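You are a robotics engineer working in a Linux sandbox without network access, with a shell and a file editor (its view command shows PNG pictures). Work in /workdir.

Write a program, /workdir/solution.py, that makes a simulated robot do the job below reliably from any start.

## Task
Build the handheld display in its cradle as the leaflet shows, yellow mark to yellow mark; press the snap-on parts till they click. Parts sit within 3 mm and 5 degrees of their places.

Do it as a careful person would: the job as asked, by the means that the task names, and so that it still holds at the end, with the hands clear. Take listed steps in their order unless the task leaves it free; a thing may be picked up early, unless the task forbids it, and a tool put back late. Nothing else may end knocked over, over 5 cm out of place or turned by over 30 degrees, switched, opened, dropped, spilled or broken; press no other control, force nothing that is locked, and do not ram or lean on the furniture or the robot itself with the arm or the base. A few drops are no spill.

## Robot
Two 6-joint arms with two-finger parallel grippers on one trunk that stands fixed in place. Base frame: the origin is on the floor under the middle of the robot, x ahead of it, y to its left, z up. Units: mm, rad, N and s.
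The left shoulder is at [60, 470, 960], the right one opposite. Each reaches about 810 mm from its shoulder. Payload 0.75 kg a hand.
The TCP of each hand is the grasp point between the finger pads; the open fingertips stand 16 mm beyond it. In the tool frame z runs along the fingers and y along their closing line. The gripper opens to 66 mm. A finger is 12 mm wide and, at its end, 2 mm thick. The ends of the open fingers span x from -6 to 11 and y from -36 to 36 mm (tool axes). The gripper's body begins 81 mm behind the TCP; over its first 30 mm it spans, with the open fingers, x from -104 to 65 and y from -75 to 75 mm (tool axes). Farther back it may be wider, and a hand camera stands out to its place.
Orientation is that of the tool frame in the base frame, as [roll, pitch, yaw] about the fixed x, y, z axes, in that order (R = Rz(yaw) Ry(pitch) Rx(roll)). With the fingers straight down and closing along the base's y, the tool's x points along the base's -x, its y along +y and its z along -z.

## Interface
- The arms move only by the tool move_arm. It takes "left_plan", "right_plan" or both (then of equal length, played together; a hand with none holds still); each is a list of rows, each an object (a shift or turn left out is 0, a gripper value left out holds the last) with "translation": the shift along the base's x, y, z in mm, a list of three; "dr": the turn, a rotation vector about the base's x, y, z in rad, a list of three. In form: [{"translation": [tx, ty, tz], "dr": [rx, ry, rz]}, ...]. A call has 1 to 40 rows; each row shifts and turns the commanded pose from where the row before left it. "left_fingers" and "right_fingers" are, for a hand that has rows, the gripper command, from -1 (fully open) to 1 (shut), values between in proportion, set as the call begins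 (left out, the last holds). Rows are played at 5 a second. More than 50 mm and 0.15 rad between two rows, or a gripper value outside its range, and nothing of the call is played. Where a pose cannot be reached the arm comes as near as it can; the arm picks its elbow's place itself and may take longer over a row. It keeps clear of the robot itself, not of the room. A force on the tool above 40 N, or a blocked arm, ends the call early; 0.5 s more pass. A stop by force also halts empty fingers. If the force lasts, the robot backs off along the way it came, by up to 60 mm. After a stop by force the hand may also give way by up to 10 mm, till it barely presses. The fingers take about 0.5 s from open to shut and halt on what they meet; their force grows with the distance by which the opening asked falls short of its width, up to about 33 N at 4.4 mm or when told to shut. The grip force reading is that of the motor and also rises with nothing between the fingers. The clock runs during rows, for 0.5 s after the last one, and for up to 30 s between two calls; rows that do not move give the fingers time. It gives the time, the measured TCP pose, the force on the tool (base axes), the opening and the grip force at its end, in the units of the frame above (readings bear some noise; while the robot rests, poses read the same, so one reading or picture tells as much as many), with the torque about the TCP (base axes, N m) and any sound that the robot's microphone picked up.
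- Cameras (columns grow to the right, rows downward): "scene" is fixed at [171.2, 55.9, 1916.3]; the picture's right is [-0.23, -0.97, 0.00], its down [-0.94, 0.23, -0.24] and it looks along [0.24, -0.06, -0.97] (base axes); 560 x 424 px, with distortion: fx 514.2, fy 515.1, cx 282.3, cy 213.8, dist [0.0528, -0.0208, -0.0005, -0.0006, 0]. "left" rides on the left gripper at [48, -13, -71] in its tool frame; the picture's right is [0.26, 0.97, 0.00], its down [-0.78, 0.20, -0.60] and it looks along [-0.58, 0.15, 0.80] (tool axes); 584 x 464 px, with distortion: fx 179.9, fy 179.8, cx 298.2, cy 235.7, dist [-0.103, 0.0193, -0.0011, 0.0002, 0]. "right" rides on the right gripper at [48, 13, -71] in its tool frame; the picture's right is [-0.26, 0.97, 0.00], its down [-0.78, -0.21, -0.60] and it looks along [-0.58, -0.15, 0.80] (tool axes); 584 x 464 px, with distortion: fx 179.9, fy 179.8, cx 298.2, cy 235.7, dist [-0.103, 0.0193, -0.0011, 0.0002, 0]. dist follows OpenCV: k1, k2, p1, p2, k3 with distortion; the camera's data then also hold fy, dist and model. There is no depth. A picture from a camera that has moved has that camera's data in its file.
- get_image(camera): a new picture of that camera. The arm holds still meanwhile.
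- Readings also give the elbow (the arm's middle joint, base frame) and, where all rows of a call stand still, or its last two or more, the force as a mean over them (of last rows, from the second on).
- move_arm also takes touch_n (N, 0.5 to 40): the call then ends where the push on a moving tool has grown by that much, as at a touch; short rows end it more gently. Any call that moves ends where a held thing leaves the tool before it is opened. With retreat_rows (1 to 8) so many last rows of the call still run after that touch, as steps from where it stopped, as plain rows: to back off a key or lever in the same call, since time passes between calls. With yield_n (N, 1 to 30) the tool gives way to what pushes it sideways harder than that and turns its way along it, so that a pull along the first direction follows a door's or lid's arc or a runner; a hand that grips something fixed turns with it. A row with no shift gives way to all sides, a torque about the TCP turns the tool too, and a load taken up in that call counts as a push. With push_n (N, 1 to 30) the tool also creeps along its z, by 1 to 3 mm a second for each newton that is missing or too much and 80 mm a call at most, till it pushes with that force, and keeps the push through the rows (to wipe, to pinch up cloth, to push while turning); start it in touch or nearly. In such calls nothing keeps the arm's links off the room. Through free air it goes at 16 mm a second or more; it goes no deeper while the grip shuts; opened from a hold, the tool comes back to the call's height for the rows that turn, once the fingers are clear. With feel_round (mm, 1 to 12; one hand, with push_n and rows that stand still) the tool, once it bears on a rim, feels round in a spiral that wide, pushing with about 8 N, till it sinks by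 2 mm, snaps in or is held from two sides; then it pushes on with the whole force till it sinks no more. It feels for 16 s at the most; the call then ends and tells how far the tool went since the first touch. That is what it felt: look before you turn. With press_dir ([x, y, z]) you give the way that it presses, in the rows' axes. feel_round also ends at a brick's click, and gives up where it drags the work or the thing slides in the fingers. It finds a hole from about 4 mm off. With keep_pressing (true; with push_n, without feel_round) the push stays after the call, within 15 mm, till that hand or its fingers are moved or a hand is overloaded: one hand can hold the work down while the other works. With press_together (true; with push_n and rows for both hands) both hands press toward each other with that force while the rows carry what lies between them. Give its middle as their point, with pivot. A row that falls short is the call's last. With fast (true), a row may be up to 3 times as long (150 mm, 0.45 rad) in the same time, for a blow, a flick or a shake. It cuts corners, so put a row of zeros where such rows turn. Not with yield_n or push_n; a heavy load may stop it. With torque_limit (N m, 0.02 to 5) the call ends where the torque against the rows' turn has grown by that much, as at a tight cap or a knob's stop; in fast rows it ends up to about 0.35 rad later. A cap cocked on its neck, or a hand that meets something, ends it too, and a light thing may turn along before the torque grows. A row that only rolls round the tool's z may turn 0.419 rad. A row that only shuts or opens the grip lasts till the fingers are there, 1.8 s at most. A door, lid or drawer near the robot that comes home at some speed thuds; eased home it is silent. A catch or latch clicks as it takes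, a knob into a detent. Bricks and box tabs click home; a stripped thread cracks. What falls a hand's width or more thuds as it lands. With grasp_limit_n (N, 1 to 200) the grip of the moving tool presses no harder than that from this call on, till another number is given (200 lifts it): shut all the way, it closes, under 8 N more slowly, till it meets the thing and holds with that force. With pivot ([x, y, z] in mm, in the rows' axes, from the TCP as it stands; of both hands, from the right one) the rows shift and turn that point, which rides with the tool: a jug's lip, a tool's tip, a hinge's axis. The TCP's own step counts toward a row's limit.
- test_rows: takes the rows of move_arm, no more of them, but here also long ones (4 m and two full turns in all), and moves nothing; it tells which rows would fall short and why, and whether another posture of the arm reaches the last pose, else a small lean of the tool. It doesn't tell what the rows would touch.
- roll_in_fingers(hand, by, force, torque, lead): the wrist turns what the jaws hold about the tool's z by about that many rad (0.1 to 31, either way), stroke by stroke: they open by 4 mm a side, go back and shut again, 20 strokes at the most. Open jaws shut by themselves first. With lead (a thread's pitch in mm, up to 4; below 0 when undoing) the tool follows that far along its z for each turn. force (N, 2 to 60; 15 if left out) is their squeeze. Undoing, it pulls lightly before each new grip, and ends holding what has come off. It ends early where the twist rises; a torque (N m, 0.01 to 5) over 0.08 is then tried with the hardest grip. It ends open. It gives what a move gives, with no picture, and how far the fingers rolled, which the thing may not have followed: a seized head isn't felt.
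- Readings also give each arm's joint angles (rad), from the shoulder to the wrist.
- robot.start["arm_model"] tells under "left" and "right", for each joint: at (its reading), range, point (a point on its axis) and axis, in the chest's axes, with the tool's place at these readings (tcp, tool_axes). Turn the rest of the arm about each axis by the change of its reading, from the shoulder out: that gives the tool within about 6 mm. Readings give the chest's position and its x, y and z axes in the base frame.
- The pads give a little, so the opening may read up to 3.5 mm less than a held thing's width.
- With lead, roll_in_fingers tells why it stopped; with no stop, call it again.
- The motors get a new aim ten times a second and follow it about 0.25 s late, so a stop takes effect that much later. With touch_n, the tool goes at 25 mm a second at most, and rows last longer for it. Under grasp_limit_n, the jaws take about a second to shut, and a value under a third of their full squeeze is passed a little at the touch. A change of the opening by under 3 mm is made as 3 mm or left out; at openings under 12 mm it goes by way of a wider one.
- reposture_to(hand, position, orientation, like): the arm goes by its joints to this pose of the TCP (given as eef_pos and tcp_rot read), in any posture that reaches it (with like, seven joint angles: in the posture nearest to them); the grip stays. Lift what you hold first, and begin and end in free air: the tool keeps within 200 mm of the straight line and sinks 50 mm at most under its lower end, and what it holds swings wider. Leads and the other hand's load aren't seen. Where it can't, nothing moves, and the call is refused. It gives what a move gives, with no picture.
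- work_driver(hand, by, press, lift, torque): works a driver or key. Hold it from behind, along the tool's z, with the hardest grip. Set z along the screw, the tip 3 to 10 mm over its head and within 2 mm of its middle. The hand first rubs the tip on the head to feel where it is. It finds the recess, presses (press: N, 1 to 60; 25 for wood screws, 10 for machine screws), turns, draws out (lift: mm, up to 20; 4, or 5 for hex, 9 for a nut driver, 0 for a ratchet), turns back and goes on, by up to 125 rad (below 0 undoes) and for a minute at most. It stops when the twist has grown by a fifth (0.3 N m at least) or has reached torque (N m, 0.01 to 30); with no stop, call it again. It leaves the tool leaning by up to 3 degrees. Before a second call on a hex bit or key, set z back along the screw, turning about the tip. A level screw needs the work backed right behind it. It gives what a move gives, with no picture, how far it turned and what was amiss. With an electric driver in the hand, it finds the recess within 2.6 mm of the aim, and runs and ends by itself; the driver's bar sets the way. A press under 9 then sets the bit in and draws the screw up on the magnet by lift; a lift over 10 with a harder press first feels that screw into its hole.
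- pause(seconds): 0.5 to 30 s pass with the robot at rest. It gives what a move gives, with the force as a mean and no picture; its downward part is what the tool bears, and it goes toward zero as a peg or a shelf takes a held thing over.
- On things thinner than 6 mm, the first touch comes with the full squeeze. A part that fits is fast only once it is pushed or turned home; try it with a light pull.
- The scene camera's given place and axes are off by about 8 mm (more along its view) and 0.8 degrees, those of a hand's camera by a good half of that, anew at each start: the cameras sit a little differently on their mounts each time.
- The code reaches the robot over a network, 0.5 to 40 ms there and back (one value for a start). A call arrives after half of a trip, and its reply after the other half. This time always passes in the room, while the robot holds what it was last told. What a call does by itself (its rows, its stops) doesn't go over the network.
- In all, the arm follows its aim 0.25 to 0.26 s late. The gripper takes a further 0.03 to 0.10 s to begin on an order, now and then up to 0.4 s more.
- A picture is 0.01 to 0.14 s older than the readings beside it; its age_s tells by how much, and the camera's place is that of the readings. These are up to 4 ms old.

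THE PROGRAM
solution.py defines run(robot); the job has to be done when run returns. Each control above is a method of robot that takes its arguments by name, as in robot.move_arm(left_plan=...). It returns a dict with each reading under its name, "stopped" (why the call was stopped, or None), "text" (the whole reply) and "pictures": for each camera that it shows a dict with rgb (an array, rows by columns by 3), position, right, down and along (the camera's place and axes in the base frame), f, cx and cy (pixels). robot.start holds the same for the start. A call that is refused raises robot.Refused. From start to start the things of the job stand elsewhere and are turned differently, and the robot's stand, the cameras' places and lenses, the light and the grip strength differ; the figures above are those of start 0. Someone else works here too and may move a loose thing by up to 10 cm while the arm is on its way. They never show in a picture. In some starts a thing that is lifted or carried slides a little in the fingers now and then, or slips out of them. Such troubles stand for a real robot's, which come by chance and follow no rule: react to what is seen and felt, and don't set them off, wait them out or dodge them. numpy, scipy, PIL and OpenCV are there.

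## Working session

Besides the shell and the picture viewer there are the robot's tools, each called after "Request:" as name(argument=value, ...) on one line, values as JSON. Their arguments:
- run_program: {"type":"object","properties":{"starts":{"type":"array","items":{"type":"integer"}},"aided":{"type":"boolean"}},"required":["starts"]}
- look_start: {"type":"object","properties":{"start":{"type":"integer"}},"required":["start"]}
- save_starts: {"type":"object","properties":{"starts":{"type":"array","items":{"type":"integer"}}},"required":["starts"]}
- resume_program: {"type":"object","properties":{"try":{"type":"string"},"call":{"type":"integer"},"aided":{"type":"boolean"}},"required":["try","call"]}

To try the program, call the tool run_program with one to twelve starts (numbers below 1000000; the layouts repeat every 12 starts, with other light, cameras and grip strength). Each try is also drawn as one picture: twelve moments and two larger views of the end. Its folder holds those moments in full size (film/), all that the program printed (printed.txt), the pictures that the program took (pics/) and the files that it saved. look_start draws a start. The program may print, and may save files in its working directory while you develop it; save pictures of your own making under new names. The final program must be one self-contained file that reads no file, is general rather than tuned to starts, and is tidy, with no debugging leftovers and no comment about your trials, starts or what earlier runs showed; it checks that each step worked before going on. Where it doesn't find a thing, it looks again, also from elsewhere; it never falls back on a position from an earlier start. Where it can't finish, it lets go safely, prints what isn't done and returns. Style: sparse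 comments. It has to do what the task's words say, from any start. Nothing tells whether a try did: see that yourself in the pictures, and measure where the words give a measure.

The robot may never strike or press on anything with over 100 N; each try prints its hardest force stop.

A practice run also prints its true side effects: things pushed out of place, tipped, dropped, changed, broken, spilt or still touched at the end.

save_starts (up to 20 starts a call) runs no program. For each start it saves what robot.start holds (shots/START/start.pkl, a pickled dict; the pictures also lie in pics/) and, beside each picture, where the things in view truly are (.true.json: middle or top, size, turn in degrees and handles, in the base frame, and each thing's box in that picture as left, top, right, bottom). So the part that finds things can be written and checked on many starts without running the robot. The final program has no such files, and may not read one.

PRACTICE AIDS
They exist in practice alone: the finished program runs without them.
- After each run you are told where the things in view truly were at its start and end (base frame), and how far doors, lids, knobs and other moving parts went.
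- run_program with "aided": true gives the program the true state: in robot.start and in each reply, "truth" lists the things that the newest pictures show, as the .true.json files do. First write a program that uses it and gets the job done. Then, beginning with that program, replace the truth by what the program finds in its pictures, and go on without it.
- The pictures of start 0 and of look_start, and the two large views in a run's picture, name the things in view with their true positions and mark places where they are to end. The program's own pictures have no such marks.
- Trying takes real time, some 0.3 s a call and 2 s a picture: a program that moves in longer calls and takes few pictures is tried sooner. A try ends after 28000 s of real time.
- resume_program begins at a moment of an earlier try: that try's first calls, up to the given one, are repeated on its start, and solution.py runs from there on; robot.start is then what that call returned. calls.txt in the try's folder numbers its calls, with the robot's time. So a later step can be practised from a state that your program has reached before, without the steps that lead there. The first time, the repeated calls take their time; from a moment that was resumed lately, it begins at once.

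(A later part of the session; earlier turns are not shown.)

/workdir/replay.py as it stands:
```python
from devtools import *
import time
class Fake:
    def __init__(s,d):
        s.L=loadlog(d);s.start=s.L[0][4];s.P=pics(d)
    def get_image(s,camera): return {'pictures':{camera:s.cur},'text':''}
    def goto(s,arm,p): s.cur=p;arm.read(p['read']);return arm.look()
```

```bash
cd /workdir && cat src/e_belief.py src/f_arm.py src/g_scene.py
```

```text
# ---------------------------------------------------------------- what is known

class Belief:
    """One Kalman filter over the errors of both arms and of every thing's pose."""

    def __init__(self):
        self.P, self.members = np.zeros((0, 0)), []

    def join(self, member, sigmas):
        n = len(self.P)
        self.P = block_diag(self.P, np.diag(np.square(sigmas)))
        self.members.append(member)
        return slice(n, len(self.P))

    def rows(self, *blocks):
        H = np.zeros((len(blocks[0][1]), len(self.P)))
        for slot, block in blocks:
            H[:, slot] += block
        return H

    def loosen(self, slot, sigmas):
        self.P[slot, slot] += np.diag(np.square(sigmas))

    def rewrite(self, slot, H):
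        """The errors in `slot` become H times the present errors."""
        self.P[slot] = H @ self.P
        self.P[:, slot] = self.P @ H.T

    def update(self, H, miss, noise):
        gain = np.linalg.solve(H @ self.P @ H.T + noise, H @ self.P).T
        change = gain @ miss
        self.P -= gain @ H @ self.P
        self.P = (self.P + self.P.T) / 2
        for member in self.members:
            member.correct(change[member.slot])


# ---------------------------------------------------------------- one arm

class Trouble(Exception):
    """A step did not work."""


class Lost(Trouble):
    """A part is not where it should be."""


class Arm:
    """An arm with its calibration. Joint angles `q` are as the motors read; poses are of the true fingers."""
    # joint offsets, shoulder and elbow sag, twists of base and tool, a twist that only holds near by, the camera's mount
    DOUBT = np.r_[[0.04] * 6, 0.01, 0.01, [3] * 3, [0.008] * 3, [2] * 3, [0.008] * 3, [0.35] * 3, [0.002] * 3,
                  5, 5, 8, [0.012] * 3]
    LOCAL, MOUNT = slice(20, 26), slice(26, 32)
    LONGEST = 597
    FRICTION = np.array([2.6, 0, 6, 2.7, 4.5, 2.5]) / 1000
    PLAY = np.array([2.7, 24, 7.4, 2, 3.9, 3.4]) / 1000
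    GAIN = np.array([0.62, 0.92, 0.8, 0.68, 0.62, 0.8])
    CREEP = np.array([0.11, 0, 0.08, 0.16, 0.2, 0.09])
    STIFFNESS = np.array([240, 240, 227, 190, 190, 190]) * 1000
    REVERSAL = np.array([0.8, 0.5, 3, 2, 2, 2]) / 1000
    SCATTER = np.array([1.5, 2, 2, 2.5, 3, 3]) / 1000

    def __init__(self, robot, side, belief):
        self.robot, self.side, self.belief = robot, side, belief
        self.sign = 1 if side == "left" else -1
        model, chest = robot.start["arm_model"][side], np.array(robot.start["chest position"])
        self.real = [i for i, (low, high) in enumerate(model["range"]) if high > low]
        self.zero, self.range, points, axes = (np.array(model[k])[self.real] for k in ("at", "range", "point", "axis"))
        self.points, self.axes = points + chest, axes / norm(axes)[:, None]
        self.tool = pose(model["tcp"] + chest, Rotation.from_matrix(np.transpose(model["tool_axes"])).as_matrix())
        self.mount = inv(self.stated_pose(robot.start)) @ View(robot.start["pictures"][side]).T
        self.errors, self.slot = np.zeros(len(self.DOUBT)), belief.join(self, self.DOUBT)
        self.trail, self.shoulder_play = np.array([0, 5, 7, -1, 0, 0]) / 1000, 0.045
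        self.way, self.strain = np.zeros(6), np.zeros(6)
        self.command, self.adrift, self.clicked = None, False, False
        self.read(robot.start)
        self.last_look = self.hand()

    def correct(self, change):
        self.errors += change

    def chain(self, q):
        """The tool pose that the robot reckons with, and its Jacobian."""
        T, centres, axes = np.eye(4), np.empty((6, 3)), np.empty((6, 3))
        for i, angle in enumerate(q - self.zero):
            centres[i], axes[i] = apply(T, self.points[i]), T[:3, :3] @ self.axes[i]
            R = rotation(self.axes[i] * angle)
            T = T @ pose(self.points[i] - R @ self.points[i], R)
        T = T @ self.tool
        return T, np.c_[np.cross(axes, T[:3, 3] - centres), axes].T

    def hand(self, q=None, errors=None):
        q, e = self.q if q is None else q, self.errors if errors is None else errors
        sag = np.r_[0, e[6] * (np.sin(q[1]) - 0.7), e[7] * (np.sin(q[1] + q[2]) - 1), 0, 0, 0]
        base = pose(self.points[1])
        return base @ twist(e[8:14]) @ inv(base) @ self.chain(q + e[:6] + sag)[0] @ twist(e[14:20]) @ twist(e[20:26])

    def camera(self, errors=None):
        e = self.errors if errors is None else errors
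        return self.hand(errors=e) @ self.mount @ twist(e[self.MOUNT])

    def sensitivity(self, frame, in_hand):
        """How each of the arm's errors makes a body at `frame` seem twisted to the camera."""
        T = self.camera()
        steps = np.diag(self.DOUBT) * 1e-3
        J = np.array([untwist(inv(T) @ self.camera(self.errors + d)) / d.sum() for d in steps]).T
        if in_hand:
            J[:, :self.MOUNT.start] = 0
        return -adjoint(inv(frame) @ T) @ J

    def look(self):
        keep = 0.9 * np.exp(-norm(gap(self.last_look, self.hand()) * LEVER) / 150)
        slot = slice(self.slot.start + self.LOCAL.start, self.slot.start + self.LOCAL.stop)
        self.belief.rewrite(slot, self.belief.rows((slot, keep * np.eye(6))))
        self.belief.loosen(slot, np.sqrt(1 - keep ** 2) * self.DOUBT[self.LOCAL])
        self.errors[self.LOCAL] *= keep
        self.last_look = self.hand()
        view = View(self.call("get_image", camera=self.side)["pictures"][self.side])
        view.T, view.fingers = self.camera(), self.fingers()
        return view

    def joints(self, goal, seed, model=None):
        q = np.array(seed, float)
        for _ in range(40):
            T, J = self.chain(q)
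            miss = gap(model(q) if model else T, goal)
            if np.abs(miss * LEVER).max() < 0.005:
                return q
            J = J * LEVER[:, None]
            step = np.linalg.solve(J.T @ J + 25 * np.eye(6), J.T @ (miss * LEVER))
            q += step * min(1, 0.5 / np.abs(step).max())
            q[2] = max(q[2], 0.25)
        return None

    def solve(self, goal, spare=0):
        """Joint angles well within the arm's limits that put the fingers at `goal`, or None."""
        wrist = apply(goal, (0, 0, -200)) - self.points[1]
        if norm(wrist) > self.LONGEST + 15:
            return None
        waist = -self.sign * np.arctan2(wrist[1], wrist[0])
        roll = wrap(waist + self.sign * np.arctan2(-goal[1, 0], -goal[0, 0]))
        q = self.joints(goal, (waist, 0.5, 1.1, 0, 1.4, roll), self.hand)
        if q is None:
            return None
        q = wrap(q)
        wrist = apply(self.chain(q)[0], (0, 0, -200)) - self.points[1]
        within = (q > self.range[:, 0] + 0.015) & (q < self.range[:, 1] - 0.015)
        # A wrist that is nearly straight makes the forearm spin.
        return q if within.all() and q[4] > 0.3 and norm(wrist) < self.LONGEST - spare else None

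    def call(self, control, **arguments):
        reply = getattr(self.robot, control)(**arguments)
        heard = " ".join(line for line in reply["text"].splitlines() if line.startswith("heard"))
        if "snap" in heard or "pop" in heard:
            self.clicked = heard.rfind("snap") > heard.rfind("pop")
        return reply

    def stated_pose(self, reply):
        turn = Rotation.from_euler("xyz", reply[self.side + "_tcp_rot"])
        return pose(reply[self.side + "_eef_pos"], turn.as_matrix())

    def read(self, reply):
        """The joint readings are coarse, so the tool's pose refines them."""
        angles = np.array(reply[self.side + "_joint angles"])[self.real]
        T, J = self.chain(angles)
        weight = 1 / np.array([0.05] * 3 + [0.0007] * 3) ** 2
        miss = gap(T, self.stated_pose(reply))
        self.q = angles + np.linalg.solve((J.T * weight) @ J + np.eye(6) / 0.0005 ** 2, (J.T * weight) @ miss)
        self.opening = reply[self.side + "_gripper_width"]
        self.force = np.array(reply[self.side + "_contact_force"])
        self.reply = reply

    def lag(self, q, way):
        """How far the joints rest from their command after turning the given way."""
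        lag = self.trail - self.FRICTION * way
        lag[1] += self.shoulder_play * self.load(q) * (1 - way[1]) / 2
        return lag

    @staticmethod
    def load(q):
        return 0.2 + 0.45 * np.sin(q[1] + 0.2) + 0.35 * np.sin(q[1] + q[2])

    def take_control(self, q):
        """Goes to `q` in free air, after which the robot's commanded pose is known."""
        self.aim, self.command, self.adrift = q, q - self.lag(q, self.way), False
        T, like = self.chain(self.command)[0], np.zeros(7)
        like[self.real] = q
        self.read(self.call("reposture_to", hand=self.side, position=T[:3, 3].tolist(), like=like.tolist(),
                            orientation=Rotation.from_matrix(T[:3, :3]).as_euler("xyz").tolist()))

    def lose_control(self):
        self.aim, self.command, self.adrift = self.q, self.q - self.lag(self.q, self.way), True

    def sense(self, trust):
        """The force reading shows how far the shoulder and the elbow have taken up their play."""
        shoulder, elbow = -self.force @ self.chain(self.q)[1][:3, 1:3] / self.STIFFNESS[1:3]
        surprise = elbow + 0.0025 - self.strain[2]
        self.strain[2] += surprise * np.clip(abs(surprise) / 0.018, trust, 0.8)
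        if shoulder < -0.005:
            self.strain[1] = min(self.strain[1], self.PLAY[1] + shoulder)

    def play(self, rows, **options):
        """Returns whether all rows were played."""
        self.read(self.call("move_arm", **{self.side + "_plan": rows}, **options))
        if self.reply["stopped"]:
            say("  STOP", self.reply["stopped"][:110])
            self.lose_control()
            if "left the tool" in self.reply["stopped"]:
                raise Lost("the part slipped from the fingers")
        return not self.reply["stopped"]

    def send(self, commands, **options):
        if any(q is None for q in commands):
            raise Trouble("a pose is out of reach")
        rows, T = [], self.chain(self.command)[0]
        for q in commands:
            step, T = gap(T, self.chain(q)[0]), self.chain(q)[0]
            count = int(max(norm(step[:3]) / 49, norm(step[3:]) / 0.148)) + 1
            rows += [{"translation": (step[:3] / count).tolist(), "dr": (step[3:] / count).tolist()}] * count
        if not all(self.play(rows[i:i + 40], **options) for i in range(0, len(rows), 40)):
            return False
        self.command = commands[-1]
        return True

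    def follow(self, path):
        """Drives through the joint angles in `path`, with each joint's friction taken up ahead."""
        self.aim = np.r_[self.q[0], self.aim[1:]]
        self.way[0] = 0
        commands = []
        for q in path:
            way = np.clip(self.way + (q - self.aim) / self.REVERSAL, -1, 1)
            if abs(way[1] - self.way[1]) > 0.5:
                commands.append(self.aim - self.lag(self.aim, way))
            self.aim, self.way = q, way
            commands.append(q - self.lag(q, way))
        if not self.send([*commands, commands[-1]]):
            raise Trouble("the %s arm met something" % self.side)
        if self.adrift:
            self.take_control(self.aim)
        J = self.chain(self.q)[1] / np.array([0.4] * 3 + [0.006] * 3)[:, None]
        miss = 0.6 * np.linalg.solve(J.T @ J + np.diag(self.SCATTER ** -2), J.T @ J @ (self.q - self.aim))
        if self.way[1] < 0.9:
            self.shoulder_play += 0.36 * (self.q - self.aim)[1] * (self.way[1] < -0.9)
            miss *= [0, 0, 0.2, 0.2, 0.2, 0.2]
        self.trail += miss * [0.3, 1, 1, 1, 1, 1]
        self.strain = self.PLAY * self.way
        self.sense(0.42)

    def nudge(self, point, target):
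        """One short step down that brings `point` of the hand to `target`, allowing for the joints' play.

        The commanded orientation stays as it is, because any turn scatters the arm by a millimetre.
        """
        before, command, (T, J) = self.q, self.command, self.chain(self.command)
        miss, per_mm = target - apply(self.hand(), point), np.linalg.inv(J)[:, :3]
        effect = np.array([apply(self.hand(before + d), point) - target + miss for d in 1e-3 * np.eye(6)]) * 1e3
        shift, rng = miss, np.random.default_rng(0)
        for width in (4, 1.2, 0.3):
            trial = np.vstack([shift, shift + width * rng.standard_normal((1500, 3))])
            strain = self.strain + trial @ per_mm.T
            turned = self.GAIN * (strain - np.clip(strain, -self.PLAY, self.PLAY)) + self.CREEP * strain
            risk = np.c_[0.1 * (trial - miss * [0, 0, 1]), 80 * np.maximum(self.PLAY[1] - strain[:, 1], 0),
                         0.5 * np.minimum(np.abs(strain[:, 2]) / self.PLAY[2], 1.15) ** 2]
            shift = trial[norm(np.c_[(turned @ effect - miss) * [1, 1, 0.5], risk]).argmin()]
        self.send([self.joints(shifted(T, shift), command)])
        turned = self.q - before
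        limit, slid = self.PLAY + 0.12 * np.abs(turned), np.minimum(np.abs(turned) / 0.0025, 1)
        self.strain = np.clip(self.strain + self.command - command - turned, -limit, limit)
        self.strain += 0.66 * slid * (np.sign(turned) * limit - self.strain)
        self.sense(0.22)
        self.aim, self.way = self.q, np.where(slid > 0.3, np.sign(turned), self.way)

    def shift(self, d):
        self.send([self.joints(shifted(self.chain(self.command)[0], d), self.command)])
        self.aim = self.q

    def bear(self, force, shifts=np.zeros((3, 3))):
        """The robot itself keeps a downward push through the shifts, which leaves its command unknown."""
        self.play([{"translation": d.tolist()} for d in shifts], push_n=force, press_dir=[0, 0, -1])
        self.lose_control()

    def press(self, point):
        """Leans straight down on `point` of the hand, harder and harder till it clicks, and eases off again."""
        rest, start, down = self.command, apply(self.hand(), point), np.array([0, 0, -1])
        wrench = np.r_[down, np.cross(start - self.hand()[:3, 3], down)]
        per_newton = wrench @ self.chain(self.q)[1] / self.STIFFNESS
        for force in range(4, 54, 4):
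            done = self.send([rest + force * per_newton] * 2)
            say("   press", force, apply(self.hand(), point) - start, "F", self.force)
            if self.clicked or not done or norm((apply(self.hand(), point) - start)[:2]) > 4:
                break
        if done:
            self.send([rest + share * force * per_newton for share in (0.75, 0.5, 0.25, 0, 0)])
        self.aim = self.q

    def move(self, goal, pace=30):
        """Moves the fingers to `goal`, at `pace` mm a row, their height changing evenly."""
        q = self.solve(goal)
        if q is None:
            raise Trouble("a pose is out of reach")
        if norm(gap(self.hand(self.aim), self.hand())[:3]) > 4:
            self.aim = self.q
        start = self.hand(self.aim)
        count = int(1.4 * max(norm(gap(start, goal)[:3]) / pace, np.abs(q - self.aim).max() / 0.1)) + 1
        path = []
        for s in (1 - np.cos(np.arange(1, count + 1) * np.pi / count)) / 2:
            between = self.aim + s * (q - self.aim)
            if count > 3:
                rise = start[2, 3] + s * (goal[2, 3] - start[2, 3]) - self.hand(between)[2, 3]
                bend = np.array([0, 1, 0, 0, -1, 0])
                between = between + bend * rise / (self.chain(between)[1][2] @ bend)
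            path.append(between)
        self.follow(path)

    def fingers(self):
        T = self.hand()
        return [(shape, T @ pose((0, side * self.opening / 2, 0))) for side, shape in zip(SIDES, FINGERS)]

    def set_opening(self, opening, rows=3, **options):
        options[self.side + "_fingers"] = float(np.clip(1 - opening / 33, -1, 1))
        self.send([self.command] * rows, **options)


# ---------------------------------------------------------------- the things and how they are seen

class Thing:
    """A body whose pose `T` is given in the base frame, or in the tool frame while a hand holds it."""

    def __init__(self, belief, kind, T):
        self.become(kind)
        self.T, self.holder, self.held_as, self.parent, self.home, self.tries = T, None, None, None, None, 0
        self.slot = belief.join(self, [2, 2, 0.4, 0.003, 0.003, 0.03 if self.period else 1e-4])

    def become(self, kind):
        self.kind, self.shape = kind, SHAPES[kind]
        self.ground, self.period = WAITING[kind][1:]

    def correct(self, change):
        self.T = self.T @ twist(change)

    def pose(self):
        return self.holder.hand() @ self.T if self.holder else self.T

    def rests_on(self, other):
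        return self is other or self.parent is not None and self.parent.rests_on(other)


class Scene:
    def __init__(self, robot):
        self.belief, self.things, self.pedestals = Belief(), [], []
        self.arms = [Arm(robot, side, self.belief) for side in ("left", "right")]

    def add(self, kind, T):
        self.things.append(Thing(self.belief, kind, T))
        return self.things[-1]

    def bodies(self, without=None):
        return [(t.shape, t.pose()) for t in self.things if t is not without] + self.pedestals

    def loosen(self, thing, sigmas):
        """The thing may have shifted, and with it all that rests on it."""
        G = self.belief.rows(*((t.slot, adjoint(inv(t.pose()) @ thing.pose()).T)
                               for t in self.things if t.rests_on(thing))).T * sigmas
        self.belief.P += G @ G.T

    def reset(self, thing, T, sigmas, parent=None, holder=None):
        """Gives the thing a new pose, known to `sigmas` relative to its parent."""
        thing.T, thing.parent, thing.holder = T, parent, holder
        tie = (parent.slot, adjoint(inv(T) @ parent.T)) if parent else (thing.slot, np.zeros((6, 6)))
        self.belief.rewrite(thing.slot, self.belief.rows(tie))
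        self.belief.loosen(thing.slot, sigmas)

    @staticmethod
    def evidence(fit, view, softness=1):
        """The twist that a fit reports, and its covariance with what the models leave out."""
        doubt = np.linalg.inv(fit.info + np.diag([1 / 60 ** 2] * 3 + [1.0] * 3))
        sight = apply(inv(fit.frame), view.T[:3, 3])
        blur = 0.25 * softness / (norm(fit.edges.uv.std(0)) + 1)
        floor = np.diag(np.square([0.1 + 0.0008 * norm(sight)] * 3 + [0.003 + 0.6 * blur] * 2 + [0.002]))
        floor[:3, :3] += np.outer(sight, sight) * (0.001 + blur) ** 2
        return doubt @ fit.pull, doubt + floor

    def measure(self, arm, view, thing, slack=np.zeros(6), least=0.4):
        """Refines the belief with the thing's edges in `view`. If they disagree, it has moved by up to `slack`."""
        frame, view.T = thing.pose(), arm.camera()
        H = self.belief.rows((thing.slot, np.eye(6)), (arm.slot, arm.sensitivity(frame, thing.holder is arm)))
        known = H @ self.belief.P @ H.T
        others = [*self.bodies(thing), *arm.fingers(), *((s, frame @ T) for s, T in thing.ground)]
        shape = shaded(view, SHAPES.get("held " + thing.kind, thing.shape), frame, others) if thing.holder else thing.shape
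        fit = Fit(view, [(shape, frame)], frame, known + np.diag(np.square(slack) + FUZZ ** 2), others)
        thing.fit = fit
        if fit.count < 8 or fit.score < least:
            return False
        miss, noise = self.evidence(fit, view, 2.5 if thing.holder and not thing.period else 1)
        thing.surprise = miss @ np.linalg.solve(known + noise, miss)
        if miss @ np.linalg.solve(known + noise + np.diag(np.square(slack) + FUZZ ** 2), miss) > 22:
            return False
        if thing.surprise > 16:
            self.loosen(thing, slack)
        self.belief.update(H, miss, noise)
        return True

    def fit_fingers(self, arm, view):
        """Finds the camera's place on the gripper from the fingers in its picture."""
        hand, fingers = arm.hand(), arm.fingers()
        H = self.belief.rows((arm.slot, arm.sensitivity(hand, True)))
        known, view.T = H @ self.belief.P @ H.T, arm.camera()
        seeds = [np.zeros(6)]
        if np.trace(known) > 9:
            seeds += [side * np.r_[d, 0, 0, 0] for d in root(known[:3, :3]).T * 1.3 for side in SIDES]
        fits = [Fit(view, [(s, hand @ twist(d) @ inv(hand) @ T) for s, T in fingers], hand @ twist(d),
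                    known + np.diag(FUZZ ** 2), self.bodies()) for d in seeds]
        fit, seed = max(zip(fits, seeds), key=lambda pair: pair[0].score)
        arm.fit = fit
        if fit.score > 0.4:
            miss, noise = self.evidence(fit, view)
            self.belief.update(H, miss + seed, noise)
        return fit.score > 0.4

    def assess(self, arm, view, kind, first, lie, ground, scenery=()):
        """Fits a part of this kind near `first`, each way round. Yields marks for how surely it is there, and poses."""
        shape, period = SHAPES[kind], WAITING[kind][2]
        S = arm.sensitivity(first, False)
        doubt = S @ self.belief.P[arm.slot, arm.slot] @ S.T + np.diag(np.square([50, 50, *lie, 1]))
        near = np.array([3, 3, np.inf, np.inf, np.inf, max(0.06, 1.7 / norm(shape.high[:2])) if period else 1e-3])
        doubt = np.linalg.inv(np.linalg.inv(doubt) + np.diag(near ** -2))
        for T in (first, first @ flat(0, 0, 0, np.pi))[:2 if period > np.pi else 1]:
            others = [*view.fingers, *scenery, *((s, T @ U) for s, U in ground)]
            fit = Fit(view, [(shape, T)], T, doubt, others)
            if fit.score > 0.3:
                others = [*view.fingers, *scenery, *((s, fit.frame @ U) for s, U in ground)]
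                whole = view.shows(view.project(apply(fit.frame, shape.corners))).mean()
                yield fit.score * likeness(view, shape, fit.frame, others) * whole * fit.count / (fit.count + 4), fit.frame

    def candidates(self, arm, view, kind):
        """Places where `view` shows a part of this kind as it waits for its turn, each with its mark."""
        (foot, ground, period), shape = WAITING[kind], SHAPES[kind]
        return [(mark, flat(*T[:2, 3], foot, yaw_of(T)), view)
                for first in sightings(view, shape, foot, ground, period, 9 if norm(shape.high[:2]) < 18 else 4)
                for mark, T in self.assess(arm, view, kind, first, (1, 0.005, 0.005), ground)]


FUZZ = np.array([0.3, 0.3, 0.5, 0.005, 0.005, 0.004])
```

```bash
cd /workdir && cat src/d_vision.py; cat devjob.py
```

```text
# ---------------------------------------------------------------- fitting models to pictures

class View:
    """A picture, its lens and the best known pose of its camera."""
    lenses = {}

    def __init__(self, picture):
        self.rgb = np.asarray(picture["rgb"], np.float32)
        self.f = np.array([picture["f"], picture.get("fy", picture["f"])])
        self.c = np.array([picture["cx"], picture["cy"]])
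        self.dist = np.array(picture.get("dist", [0] * 5), float)
        self.size = np.array(self.rgb.shape[1::-1])
        axes = np.array([picture["right"], picture["down"], picture["along"]], float).T
        self.T = pose(picture["position"], Rotation.from_matrix(axes).as_matrix())
        self.blurred = {}

    def pixels(self, q):
        z = np.maximum(q[..., 2], 0.2 * norm(q[..., :2]) + 1e-6)
        x, y = q[..., 0] / z, q[..., 1] / z
        k1, k2, p1, p2, k3 = self.dist
        r = x * x + y * y
        gain = 1 + r * (k1 + r * (k2 + r * k3))
        return np.stack([x * gain + 2 * p1 * x * y + p2 * (r + 2 * x * x),
                         y * gain + 2 * p2 * x * y + p1 * (r + 2 * y * y)], -1) * self.f + self.c

    def project(self, pts):
        return self.pixels(apply(inv(self.T), pts))

    def rays(self, uv):
        key = (*self.f, *self.c, *self.dist)
        if key not in self.lenses:
            grid = np.stack(np.meshgrid(*map(np.arange, self.size)), -1).reshape(-1, 1, 2).astype(np.float32)
            K = np.array([[self.f[0], 0, self.c[0]], [0, self.f[1], self.c[1]], [0, 0, 1]])
            xy = cv2.undistortPointsIter(grid, K, self.dist, None, None, (cv2.TERM_CRITERIA_COUNT, 30, 0))
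            self.lenses[key] = xy.reshape(*self.size[::-1], 2)
        xy = lookup(self.lenses[key], uv).astype(float)
        d = np.concatenate([xy, np.ones_like(xy[..., :1])], -1) @ self.T[:3, :3].T
        return d / norm(d)[..., None]

    def shows(self, uv, margin=3):
        """The gripper's body may fill the lowest fifth of a picture."""
        return ((uv > margin) & (uv < self.size * [1, 0.8] - 1 - margin)).all(-1)

    def image(self, scale):
        if scale not in self.blurred:
            self.blurred[scale] = cv2.GaussianBlur(self.rgb, (0, 0), 0.6 * scale) if scale > 1 else self.rgb
        return self.blurred[scale]


def lookup(image, uv):
    pts = np.asarray(uv, np.float32).reshape(-1, 2)
    padded = np.vstack([pts, np.zeros((1024 - len(pts) % 1024, 2), np.float32)]).reshape(-1, 1024, 2)
    out = cv2.remap(image, padded, None, cv2.INTER_LINEAR, borderMode=cv2.BORDER_REPLICATE)
    return out.reshape(-1, *image.shape[2:])[:len(pts)].reshape(*np.shape(uv)[:-1], *image.shape[2:])


class Edges:
    """The visible edge points of the bodies in `group`, each with the colour profile expected across it."""
    TAPS = np.arange(-3.25, 3.3, 0.5)

    def __init__(self, view, group, others=(), scale=1, most=900):
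        self.view, self.scale, eye = view, scale, view.T[:3, 3]
        parts = []
        for index, (shape, T) in enumerate(group):
            sight = shape.pts - apply(inv(T), eye)
            k = np.flatnonzero(shape.sharp | ((shape.n0 * sight).sum(1) * (shape.n1 * sight).sum(1) < 0))
            parts.append(np.c_[apply(T, shape.pts[k]), shape.along[k] @ T[:3, :3].T, np.full(len(k), index), k])
        parts = np.vstack(parts)
        parts = parts[view.shows(view.project(parts[:, :3]), 4 * scale)]
        scene = [*group, *others]
        sight = parts[:, :3] - eye
        parts = parts[cast(scene, eye, sight / norm(sight)[:, None])[0] > norm(sight) - 0.7]
        uv = view.project(parts[:, :3])
        tangent = (view.project(parts[:, :3] + 0.01 * parts[:, 3:6]) - uv) * 100
        length = norm(tangent) + 1e-6
        spacing = max(2.0 * scale, length.sum() / most)
        keep = np.diff(np.cumsum(np.minimum(length / spacing, 1)) // 1, prepend=0) > 0
        parts, uv, tangent = parts[keep], uv[keep], (tangent / length[:, None])[keep]
        normal = tangent[:, ::-1] * [1, -1]

        taps = uv[:, None] + normal[:, None] * self.TAPS[:, None] * scale
        depth, colour, owner = cast(scene, eye, view.rays(taps).reshape(-1, 3))
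        depth, owner = depth.reshape(-1, 14), owner.reshape(-1, 14)
        far = norm(parts[:, :3] - eye)[:, None]
        own = ((owner == parts[:, 6:7]) & (np.abs(depth - far) < 0.03 * scale * far))[:, 6:8].any(1)
        covered = ((owner >= len(group)) & (depth < far - 1) | (owner == -2)).any(1) | ~view.shows(taps, 0).all(1)
        colour = colour.reshape(-1, 14, 3)
        step = norm(colour[:, 7] - colour[:, 6])
        slope = gaussian_filter1d(np.diff(colour, axis=1), 1.7, axis=1, mode="constant")
        k = own & ~covered & (step > 8)
        self.pts, self.source = parts[k, :3], parts[k, 6:].astype(int)
        self.uv, self.normal, self.tangent, self.slope = uv[k], normal[k], tangent[k], slope[k]
        self.contrast = np.sqrt((self.slope ** 2).sum((1, 2)))
        self.weight = self.contrast / (self.contrast + 25)

    def response(self, reach):
        """How well each profile matches the picture at shifts of half a scaled pixel, within +-reach steps."""
        along = np.arange(-reach - 6.5, reach + 7) * 0.5 * self.scale
        line = self.uv[:, None] + self.normal[:, None] * along[:, None]
        image = self.view.image(self.scale)
        seen = sum(lookup(image, line + self.tangent[:, None] * k * self.scale) for k in (-0.8, 0, 0.8)) / 3
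        seen = sliding_window_view(np.diff(seen, axis=1), 13, axis=1)
        window = np.exp(-0.5 * (np.arange(-6, 7) / 4.0) ** 2).astype(np.float32)
        match = np.einsum("nscw,nwc->ns", seen, (self.slope * window[:, None]).astype(np.float32))
        energy = np.einsum("nscw,w->ns", seen * seen, window)
        expected = np.sqrt(np.einsum("nwc,w->n", self.slope ** 2, window))[:, None]
        match = match / expected / np.sqrt(energy + 4 + (0.2 * expected) ** 2)
        return np.where(self.view.shows(line[:, 6:-7], 0), match, 0)

    def bleed(self):
        """Which way, and how much, each edge is pushed by a bright side that is overexposed."""
        behind, ahead = (lookup(self.view.rgb, self.uv + side * 2.5 * self.normal).mean(1) for side in SIDES)
        return np.clip((behind - ahead) / 60, -1, 1) * np.clip((np.maximum(behind, ahead) - 225) / 25, 0.25, 1)

    def jacobian(self, frame):
        """Pixels across each edge for a small twist of the group in `frame`."""
        local = apply(inv(frame), self.pts)
        steps = np.diag([0.01] * 3 + [1e-4] * 3)
        return np.stack([((self.view.project(apply(frame @ twist(d), local)) - self.uv) * self.normal).sum(1) / d.sum()
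                         for d in steps], 1)


def peaks(table, centre, width):
    """Per row: place (in steps from the middle) and height of the best peak near `centre`."""
    reach = table.shape[1] // 2
    steps = np.arange(-reach, reach + 1)
    is_peak = np.zeros(table.shape, bool)
    is_peak[:, 1:-1] = (table[:, 1:-1] >= table[:, :-2]) & (table[:, 1:-1] > table[:, 2:])
    best = np.where(is_peak, table * np.exp(-0.5 * ((steps - centre[:, None]) / width) ** 2), 0).argmax(1)
    best, rows = np.clip(best, 1, 2 * reach - 1), np.arange(len(table))
    a, b, c = table[rows, best - 1], table[rows, best], table[rows, best + 1]
    return (best - reach + np.clip(0.5 * (a - c) / np.minimum(a - 2 * b + c, -1e-6), -1, 1),
            np.where(is_peak[rows, best], np.maximum(b, 0), 0))


def search(table, J, weight, spread):
    """The twist within the prior `spread` that puts most edges on a response."""
    reach, rows, rng = table.shape[1] // 2, np.arange(len(table)), np.random.default_rng(0)
    gain = np.pad(np.maximum(table, 0) ** 2 * weight[:, None], ((0, 0), (1, 1))) / weight.sum()
    gain, J = gaussian_filter1d(gain, 1.0, axis=1), (J @ spread).astype(np.float32)
    best = np.zeros((1, 6))
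    for width in (1.1, 0.45, 0.2, 0.08):
        trial = np.vstack([best, best[rng.integers(len(best), size=1200)] + width * rng.standard_normal((1200, 6))])
        index = np.clip(np.rint(trial.astype(np.float32) @ J.T).astype(int) + reach + 1, 0, 2 * reach + 2)
        best = trial[np.argsort(0.004 * (trial ** 2).sum(1) - gain[rows, index].sum(1))[:12]]
    return spread @ best[0]


BLEED = 0.8


class Fit:
    """Moves `group` as one body till its edges lie on the picture's.

    `doubt` is the covariance of a twist in `frame` beforehand. The picture alone says: info @ twist = pull.
    """

    def __init__(self, view, group, frame, doubt, others=()):
        doubt = doubt + np.diag([1e-4] * 3 + [1e-8] * 3)
        prior, spread = np.linalg.inv(doubt), root(doubt)
        self.frame, self.score, self.count = frame, 0.0, 0
        play = norm(spread[:3]).max() * view.f[0] / norm(frame[:3, 3] - view.T[:3, 3])
        size = np.ptp(view.project(np.vstack([apply(T, s.corners) for s, T in group])), axis=0).min()
        scales = (4, 2, 1, 1) if play > 6 and size > 60 else (2, 1, 1) if play > 1.5 and size > 25 else (1, 1)
        for stage, scale in enumerate(scales):
            move = self.frame @ inv(frame)
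            edges = Edges(view, [(s, move @ T) for s, T in group], others, scale, 350 if scale > 1 else 800)
            self.count = len(edges.pts)
            if self.count < 5:
                self.score = 0.0
                break
            J = edges.jacobian(self.frame) * 2 / scale
            reach = int(np.clip(2.6 * norm(J @ spread).max(), 8, 40)) if stage == 0 else 8
            table = edges.response(reach)
            if group[0][0].glossy:
                table = np.maximum(table, -0.75 * table)
            d = np.r_[search(table, J, edges.weight, spread) if stage == 0 else np.zeros(6), BLEED]
            J, belief = np.c_[J, edges.bleed() / scale], block_diag(prior, BLEED ** -2)
            expected = np.r_[-untwist(inv(frame) @ self.frame), BLEED]
            for width in (3.0, 2.5, 2.0, 1.5, 1.5):
                at, height = peaks(table, J @ d, 1.5 * width)
                w = edges.weight * height ** 2 / (1 + ((at - J @ d) / width) ** 2) ** 2 * min(1.0, 60 / self.count)
                info = (J.T * w) @ J
                d = np.linalg.solve(info + belief, (J.T * w) @ at + belief @ expected)
            self.frame = self.frame @ twist(d[:6])
            self.info = info[:6, :6] - np.outer(info[6, :6], info[6, :6]) / (info[6, 6] + belief[6, 6])
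            self.pull = (self.info + prior) @ untwist(inv(frame) @ self.frame)
            self.edges, self.miss, self.bled = edges, (at - J @ d) * scale / 2, d[6]
            self.agree = height * np.exp(-0.5 * (self.miss / (0.9 * scale)) ** 2)
            self.score = float(self.agree @ edges.weight / edges.weight.sum())


def tint(rgb):
    rgb = np.asarray(rgb, float) + 15
    return rgb / rgb.sum(-1, keepdims=True) - 1 / 3


def colours(view, shape, T, others):
    """Seen and expected colours at points on a body, and which points lie on it and which beside it."""
    uv = view.project(apply(T, shape.corners))
    low, high = uv.min(0), uv.max(0)
    uv = np.stack(np.meshgrid(*np.linspace(low - 4, high + 4, 40).T), -1).reshape(-1, 2)
    uv = uv[view.shows(uv)]
    _, expected, owner = cast([(shape, T), *others], view.T[:3, 3], view.rays(uv))
    return lookup(view.rgb, uv), expected, owner == 0, (owner != 0) & (expected.max(1) > 20)


def shaded(view, shape, T, others):
    """The shape as dim as it looks in the shadow of the fingers."""
    seen, expected, on, _ = colours(view, shape, T, others)
    shape = copy(shape)
    if on.sum() > 60:
        shape.light = np.clip(np.median(seen[on].sum(1) / expected[on].sum(1)), 0.2, 1)
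    return shape


def likeness(view, shape, T, others):
    seen, expected, on, beside = colours(view, shape, T, others)
    if on.sum() < 60:
        return 0.0
    light = np.log((seen.sum(1) + 60) / (expected.sum(1) + 60))
    seen, expected = tint(seen), tint(expected)
    strength = np.clip((seen * expected).sum(1) / (norm(expected) ** 2 + 1e-6), 0.55, 1.4)
    match = np.exp(-(norm(seen - strength[:, None] * expected) / 0.07) ** 2 - (light / 0.9) ** 2)
    _, hue, share = np.unique(np.rint(expected[on] * 7) @ (1, 10, 100), return_inverse=True, return_counts=True)
    return np.average(match[on], weights=share[hue] ** -0.6) * (0.5 + 0.5 * match[beside].sum() / max(beside.sum(), 1))


def mismatch(view, corners, scenes, inside=False):
    """How far the picture is from each scene's colours round `corners`, or just inside the scenes' first bodies."""
    uv = view.project(corners)
    uv = np.stack(np.meshgrid(*np.linspace(uv.min(0) - 4, uv.max(0) + 4, 60).T), -1).reshape(-1, 2)
    drawn, on = [cast(scene, view.T[:3, 3], view.rays(uv)) for scene in scenes], view.shows(uv)
    if inside:
        on &= np.all([owner == 0 for _, _, owner in drawn], 0)
        on = cv2.erode(on.reshape(60, 60).astype(np.uint8), np.ones((5, 5))).ravel() > 0
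    seen, misses = lookup(view.rgb, uv)[on], []
    for _, expected, _ in drawn:
        expected = cv2.GaussianBlur(expected.reshape(60, 60, 3), (0, 0), 1.0).reshape(-1, 3)[on]
        gain = np.clip((seen * expected).sum(0) / ((expected ** 2).sum(0) + 1), 0.5, 2.2)
        misses.append(np.abs(seen - gain * expected).sum() / (on.sum() + 1))
    return np.array(misses) + 1


def slopes(image):
    """Colour gradients along x and y, of unit length where they are strong."""
    image = cv2.GaussianBlur(np.asarray(image, np.float32), (0, 0), 1.0)
    gx, gy = cv2.Sobel(image, -1, 1, 0, scale=1 / 8), cv2.Sobel(image, -1, 0, 1, scale=1 / 8)
    size = np.sqrt((gx * gx + gy * gy).sum(2, keepdims=True) + 12)
    return gx / size, gy / size


def sketch(bodies, eye, centre, cells):
    """The colours that `eye` would see through a level grid round `centre`."""
    rays = np.stack([*np.meshgrid(cells, cells), np.zeros((len(cells),) * 2)], -1).reshape(-1, 3) + centre - eye
    return cast(bodies, eye, rays / norm(rays)[:, None])[1].reshape(len(cells), -1, 3).astype(np.float32)


def sightings(view, shape, foot, ground, period, count):
    """The flat poses at which the body best matches the picture, laid out on the plane of the body's top."""
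    radius, eye, top = norm(shape.corners[:, :2]).max(), view.T[:3, 3], foot + shape.face
    step = float(np.clip(radius / 14, 1.3, 4))
    half, reach = int(radius / step) + (4 if period else 9), 1.1 * (eye[2] - top) + radius
    cells, span = np.arange(-half, half + 1) * step, np.arange(-reach - 8 * step, reach + 8 * step, step)
    pts = np.stack([*np.meshgrid(eye[0] + span, eye[1] + span), np.full((len(span),) * 2, top)], -1)
    uv, mask = view.project(pts), np.ones(view.rgb.shape[:2], np.float32)
    for solid, U in ((solid, U) for s, U in view.fingers for solid in s.solids):
        cv2.fillConvexPoly(mask, cv2.convexHull(view.project(apply(U, solid.pts)).astype(np.int32)), 0)
    clear = (view.shows(uv) * lookup(cv2.erode(mask, np.ones((9, 9))), uv))[..., None]
    seen = [g * clear for g in slopes(lookup(view.image(2 if step > 2 else 1), uv))]
    pts = pts[half:-half, half:-half]
    best, turn = np.zeros(pts.shape[:2], np.float32), np.zeros(pts.shape[:2])

    def match(plan, rows, columns):
        model = slopes(plan)
        window = np.s_[rows[0]:rows[-1] + len(cells), columns[0]:columns[-1] + len(cells)]
        return (sum(cv2.matchTemplate(a[window], b, cv2.TM_CCORR) for a, b in zip(seen, model))
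                / (np.square(model).sum() + 10))

    def bodies(x, y):
        return [(shape, flat(x, y, foot)), *((s, flat(x, y, foot) @ U) for s, U in ground)]

    everywhere = np.arange(len(pts))
    if period:
        plan = sketch(bodies(0, 0), np.array([0, 0, top + 3000]), (0, 0, top), cells)
        for yaw in np.arange(0, period, 2 * step / radius):
            M = cv2.getRotationMatrix2D((half, half), -yaw / DEG, 1)
            score = match(cv2.warpAffine(plan, M, plan.shape[:2], borderMode=cv2.BORDER_REPLICATE), *[everywhere] * 2)
            best, turn = np.maximum(best, score), np.where(score > best, yaw, turn)
    else:
        for rows, columns in product(np.array_split(everywhere, 6), repeat=2):
            centre = pts[rows[len(rows) // 2], columns[len(columns) // 2]]
            best[np.ix_(rows, columns)] = match(sketch(bodies(*centre[:2]), eye, centre, cells), rows, columns)
    found = []
    for _ in range(count):
        row, column = np.unravel_index(best.argmax(), best.shape)
        if best[row, column] > 0.15:
            found.append(flat(*pts[row, column, :2], foot, turn[row, column]))
        cv2.circle(best, (int(column), int(row)), int(0.6 * radius / step) + 3, 0, -1)
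    return found


import pickle as _pk, os as _os, time as _tm
np.set_printoptions(precision=1,suppress=True,linewidth=200)
class Log:
    def __init__(s,robot,n=0):
        s.r=robot; s.start=robot.start; s.Refused=robot.Refused; s.f=open('log.pkl','wb'); s.n=n; s.tag=''
        s.put('start',{},robot.start)
    def put(s,name,k,r):
        s.last=r
        _pk.dump((s.n,name,s.tag,k,r),s.f); s.f.flush(); s.n+=1
    def __getattr__(s,name):
        def call(**k):
            r=getattr(s.r,name)(**k); s.put(name,k,r)
            t=r.get('text','')
            for key in ('sound','Sound','hear','click'):
                if key in t: say('   TEXT',[l for l in t.split('\n') if key in l][:2]);break
            return r
        return call
ALLENDS=False;LOG=None;_F=None;_V=None
def say(*a):
    global _F
    if _F is None: _F=open('say.txt','w')
    print(LOG.n-1 if LOG else '',*a,file=_F,flush=True)
def _ids():
    d={id(v):('g',k) for k,v in globals().items() if isinstance(v,type) and v.__module__==Job.__module__}
    d.update({id(v):('s',k) for k,v in SHAPES.items()});d[id(LOG)]=('r',0)
    d.update({id(v[1]):('w',k) for k,v in WAITING.items() if v[1]})
    return d
def save(job,name):
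    ids=_ids()
    class P(_pk.Pickler):
        def persistent_id(s,o): return ('t',STEPS.index(o)) if isinstance(o,Step) else ('n',0) if isinstance(o,(Fit,View)) else ids.get(id(o))
    with open('cp_%s.pkl'%name,'wb') as f:
        _pk.dump(LOG.n-1,f);P(f).dump(job)
    say('CHECKPOINT',name)
def restore(path):
    class U(_pk.Unpickler):
        def persistent_load(s,p): return {'t':STEPS.__getitem__,'g':lambda k:globals()[k],'s':SHAPES.get,'r':lambda k:LOG,'w':lambda k:WAITING[k][1],'n':lambda k:None}[p[0]](p[1])
    with open(path,'rb') as f:
        n=_pk.load(f);job=U(f).load()
    if LOG: LOG.n=n+1
    return job
_measure=Scene.measure
def _m(self,arm,view,thing,*a,**k):
    global _V
    thing.surprise=0;T0=thing.pose();t=_tm.time()
    ok=_measure(self,arm,view,thing,*a,**k);f=thing.fit
    say('     see',thing.kind,'OK' if ok else 'NO','%.2f n%d s%.0f'%(f.score,f.count,thing.surprise),untwist(inv(T0)@f.frame)*[1,1,1,1e3,1e3,1e3])
    if _V is None: _V=open('fits.pkl','wb')
    if f.count>=5: _pk.dump((LOG.n-1,arm.side,thing.kind,ok,f.edges.uv+f.edges.normal*0,f.agree,view.T,f.frame,arm.hand(),arm.opening,[(t.kind,t.pose()) for t in self.things]),_V);_V.flush()
    return ok
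Scene.measure=_m
def run(robot):
    global LOG
    LOG=robot=Log(robot)
    if 'arm_model' in robot.start and not RESUME:
        job=Job(robot);job.prepare();first=0
    else:
        job=restore(RESUME);first=int(RESUME.split('_')[-1][:-4].strip('p'))
    main(job,first)
def truth(*word):
    return [(t['name'][-9:],t['centre'],t.get('yaw'),t.get('tilt')) for t in LOG.last.get('truth',[]) if any(w in t['name'] for w in word)]
def main(job,first):
    try:
        for k in range(first,LAST):
            save(job,k);job.install(STEPS[k])
        save(job,LAST);say('ALL DONE')
    except Trouble as e: print('GAVE UP',e);say('GAVE UP',e)
    job.withdraw()
```

```bash
cd /workdir && cat t14.py; cat edit.py; time python3 t14.py 0 1 2 3 4 5 6 7 8 9 10 11
```

```text
from replay import *
import sys
G=load(*'abcdefgh');globals().update(G)
np.set_printoptions(precision=1,suppress=True,linewidth=220)
LAY=pickle.load(open('tmp/layouts.pkl','rb'))
NAME={'shell':'back shell','speaker':'round speaker','spacer':'white spacer','board':'circuit board','screen':'black screen','frame':'backlight frame','bezel':'steel bezel','cover':'front cover','red cap':'red key cap','yellow cap':'yellow key cap','green cap':'green key cap','knob':'black wheel cap'}
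def truth(lay,kind):
    o=[t for t in LAY[lay].values() if t['name']==NAME.get(kind,kind) and 'yaw' in t]
    if not o and kind in('green cap','knob'):
        y=np.array(truth(lay,'yellow cap')[0]['centre']);r=np.array(truth(lay,'red cap')[0]['centre'])
        o=[{'centre':y+(y-r)*(1 if kind=='green cap' else 2),'yaw':0}]
    return o[:4 if kind=='spacer' else 1]
if __name__=='__main__':
  R=Fake(glob.glob('runs/018*')[0])
  for lay in map(int,sys.argv[1:]):
    J=Job(R);J.built['cradle']=J.add('cradle',flat(500,-8,740,-np.pi/2));t0=time.time()
    for k in {s.kind for s in STEPS}:
        for t in truth(lay,k): J.add(k,flat(*t['centre'][:2],WAITING[k][0],t['yaw']*DEG))
    out=[]
    for step in STEPS:
        c=[t for t in J.things if t.kind==step.kind and not t.parent]
        if not c: out.append(step.kind+' missing');continue
        thing=c[0];seat=J.seat(step)
        try:
            arm,lean,skew,a,b=J.plan(step,thing) or (_ for _ in ()).throw(Trouble())
            H=J.entry(arm,step)[0]@grip_pose(step,b,lean)
            if arm.solve(pose((*J.free_spot(thing)[:2],max(CARRY,H[2,3]+25)),H[:3,:3])) is None or arm.solve(raised(H,step.mouth+30)) is None: out.append('NOBESIDE')
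            out.append('%s %s%.0f (%.0f/%.0f %.0f/%.0f)'%(step.kind[:5],arm.side[0]+('SKEW%d '%round(skew/DEG) if skew else ''),lean/DEG,wrap(a+yaw_of(thing.T))/DEG,J.headroom(thing.T@grip_pose(step,a,lean),min(step.width+14,66),thing),wrap(b+yaw_of(seat))/DEG,J.headroom(J.entry(arm,step)[0]@grip_pose(step,b,lean),step.spread,thing)))
        except Trouble as e: out.append(step.kind+' FAIL')
        thing.T=seat;thing.parent=J.built[step.base];J.built[step.kind]=thing
    print(lay,'%.0fs'%(time.time()-t0),'; '.join(out))
def sub(f,*pairs):
    import glob
    f=glob.glob('/workdir/src/%s_*.py'%f)[0] if len(f)==1 else f
    s=open(f).read()
    for a,b in pairs:
        assert s.count(a)>=1,(f,a)
        s=s.replace(a,b)
    open(f,'w').write(s)
def cut(f,a,b,new):
    import glob
    f=glob.glob('/workdir/src/%s_*.py'%f)[0] if len(f)==1 else f
    s=open(f).read();i=s.index(a);j=s.index(b,i) if b else len(s)
    open(f,'w').write(s[:i]+new+s[j:])
0 6s shell l39 (-111/5 -90/6); speak r30 (43/5 75/3); batte r30 (96/3 90/1); space r30 (48/14 75/3); space r30 (48/14 60/3); space r30 (48/14 75/3); space r30 (33/14 75/4); board l30 (-100/13 -90/1); frame l30 (-102/22 -90/12); light l30 (-105/14 -90/9); diffu l33 (-102/12 -90/14); scree l33 (-99/13 -90/16); bezel l30 (-102/12 -90/14); cover r30 (78/8 90/24); red c r30 (48/11 60/5); yello r30 (48/11 15/7); green r30 (45/11 15/7); knob r30 (33/13 75/9)
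1 5s shell r30 (105/5 90/6); speak r30 (45/5 75/3); batte r30 (86/3 90/1); space r30 (49/14 75/3); space r30 (49/14 60/3); space r30 (49/14 75/3); space r30 (34/14 75/4); board l30 (-74/13 -90/1); frame l30 (-76/22 -90/12); light l30 (-79/14 -90/9); diffu l33 (-76/12 -90/14); scree l33 (-73/13 -90/16); bezel l30 (-76/12 -90/14); cover r30 (83/8 90/24); red c r30 (49/11 60/5); yello r30 (49/11 15/7); green r30 (49/11 15/7); knob r30 (45/13 75/9)
2 7s shell r30 (107/5 90/6); speak r30 (47/5 75/3); batte r30 (71/3 90/1); space r30 (48/14 75/3); space r30 (33/14 60/3); space r30 (33/14 75/3); space r30 (48/14 75/4); board l30 (-71/13 -90/1); frame l30 (-73/22 -90/12); light l30 (-76/14 -90/9); diffu l33 (-73/12 -90/14); scree l33 (-70/13 -90/16); bezel l30 (-73/12 -90/14); cover r30 (110/8 90/24); red c r30 (48/11 60/5); yello r30 (48/11 15/7); green r30 (48/11 15/7); knob r30 (30/13 75/9)
3 8s shell r30 (81/5 90/6); speak r30 (43/5 75/3); batte r30 (107/3 90/1); space r30 (46/14 75/3); space r30 (46/14 60/3); space r30 (46/14 75/3); space r30 (31/14 75/4); board l30 (-109/13 -90/1); frame l30 (-111/22 -90/12); light l30 (-114/14 -90/9); diffu l33 (-111/12 -90/14); scree l33 (-108/13 -90/16); bezel l30 (-111/12 -90/14); cover r30 (76/8 90/24); red c r30 (46/11 60/5); yello r30 (46/11 15/7); green r30 (45/11 15/7); knob r30 (30/13 75/9)
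4 7s shell r30 (104/5 90/6); speak r30 (44/5 75/3); batte r30 (65/3 90/1); space r30 (45/14 75/3); space r30 (45/14 60/3); space r30 (45/14 75/3); space r30 (45/14 75/4); board l30 (-86/13 -90/1); frame l30 (-88/22 -90/12); light l30 (-91/14 -90/9); diffu l33 (-88/12 -90/14); scree l33 (-85/13 -90/16); bezel l30 (-88/12 -90/14); cover r30 (90/8 90/24); red c r30 (45/11 60/5); yello r30 (45/11 15/7); green r30 (45/11 15/7); knob r30 (45/13 75/9)
5 7s shell r30 (102/5 90/6); speak r30 (42/5 75/3); batte r30 (61/3 90/1); space r30 (46/14 75/3); space r30 (46/14 60/3); space r30 (46/14 75/3); space r30 (31/14 75/4); board l30 (-88/13 -90/1); frame l30 (-90/22 -90/12); light l30 (-93/14 -90/9); diffu l33 (-90/12 -90/14); scree l33 (-87/13 -90/16); bezel l30 (-90/12 -90/14); cover r30 (92/8 90/24); red c r30 (46/11 60/5); yello r30 (46/11 15/7); green r30 (45/11 15/7); knob r30 (45/13 75/9)
6 7s shell r30 (75/5 90/6); speak r30 (43/5 75/3); batte r30 (104/3 90/1); space r30 (47/14 75/3); space r30 (47/14 60/3); space r30 (47/14 75/3); space r30 (32/14 75/4); board l30 (-65/13 -90/1); frame l30 (-67/22 -90/12); light l30 (-70/14 -90/9); diffu l33 (-67/12 -90/14); scree l33 (-64/13 -90/16); bezel l30 (-67/12 -90/14); cover r30 (86/8 90/24); red c r30 (47/11 60/5); yello r30 (47/11 15/7); green r30 (47/11 15/7); knob r30 (45/13 75/9)
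7 7s shell r30 (78/5 90/6); speak r30 (48/5 75/3); batte r30 (116/3 90/1); space r30 (57/14 75/3); space r30 (42/14 60/3); space r30 (42/14 75/3); space r30 (42/14 75/4); board l30 (-87/13 -90/1); frame l30 (-89/22 -90/12); light l30 (-92/14 -90/9); diffu l33 (-89/12 -90/14); scree l33 (-86/13 -90/16); bezel l30 (-89/12 -90/14); cover r30 (84/8 90/24); red c r30 (42/11 60/5); yello r30 (42/11 15/7); green r30 (42/11 15/7); knob r30 (45/13 75/9)
8 7s shell l39 (-111/5 -90/6); speak r30 (53/5 75/3); batte r30 (116/3 90/1); space r30 (45/14 75/3); space r30 (45/14 60/3); space r30 (45/14 75/3); space r30 (45/14 75/4); board l30 (-94/13 -90/1); frame l30 (-96/22 -90/12); light l30 (-99/14 -90/9); diffu l33 (-96/12 -90/14); scree l33 (-93/13 -90/16); bezel lSKEW3 30 (-96/12 -90/14); cover r30 (69/8 90/24); red c r30 (45/11 60/5); yello r30 (45/11 15/7); green r30 (45/11 15/7); knob r30 (45/13 75/9)
9 5s shell r30 (99/5 90/6); speak r30 (48/5 75/3); batte r30 (96/3 90/1); space r30 (60/14 75/3); space r30 (45/14 60/3); space r30 (45/14 75/3); space r30 (45/14 75/4); board l30 (-74/13 -90/1); frame l30 (-76/22 -90/12); light l30 (-79/14 -90/9); diffu l33 (-76/12 -90/14); scree l33 (-73/13 -90/16); bezel l30 (-76/12 -90/14); cover r30 (100/8 90/24); NOBESIDE; red c r36 (45/5 60/3); yello r30 (45/11 15/7); green r30 (45/11 15/7); knob r30 (45/13 75/9)
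10 5s shell r30 (124/5 90/6); speak r30 (45/5 75/3); batte r30 (63/3 90/1); space r30 (58/14 75/3); space r30 (43/14 60/3); space r30 (43/14 75/3); space r30 (43/14 75/4); board l30 (-101/13 -90/1); frame l30 (-103/22 -90/12); light l30 (-106/14 -90/9); diffu l33 (-103/12 -90/14); scree l33 (-100/13 -90/16); bezel l30 (-103/12 -90/14); cover r30 (76/8 90/24); red c r30 (43/11 60/5); yello r30 (43/11 15/7); green r30 (43/11 15/7); knob r30 (43/13 75/9)
11 6s shell rSKEW9 39 (56/5 90/2); speak r30 (41/5 75/3); batte r30 (99/3 90/1); space r30 (46/14 75/3); space r30 (46/14 60/3); space r30 (46/14 75/3); space r30 (31/14 75/4); board l30 (-86/13 -90/1); frame l30 (-88/22 -90/12); light l30 (-91/14 -90/9); diffu l33 (-88/12 -90/14); scree l33 (-85/13 -90/16); bezel l30 (-88/12 -90/14); cover r30 (99/8 90/24); red c r30 (46/11 60/5); yello r30 (46/11 15/7); green r30 (46/11 15/7); knob r30 (30/13 75/9)
real	1m18.464s
user	1m18.334s
sys	0m0.108s
```

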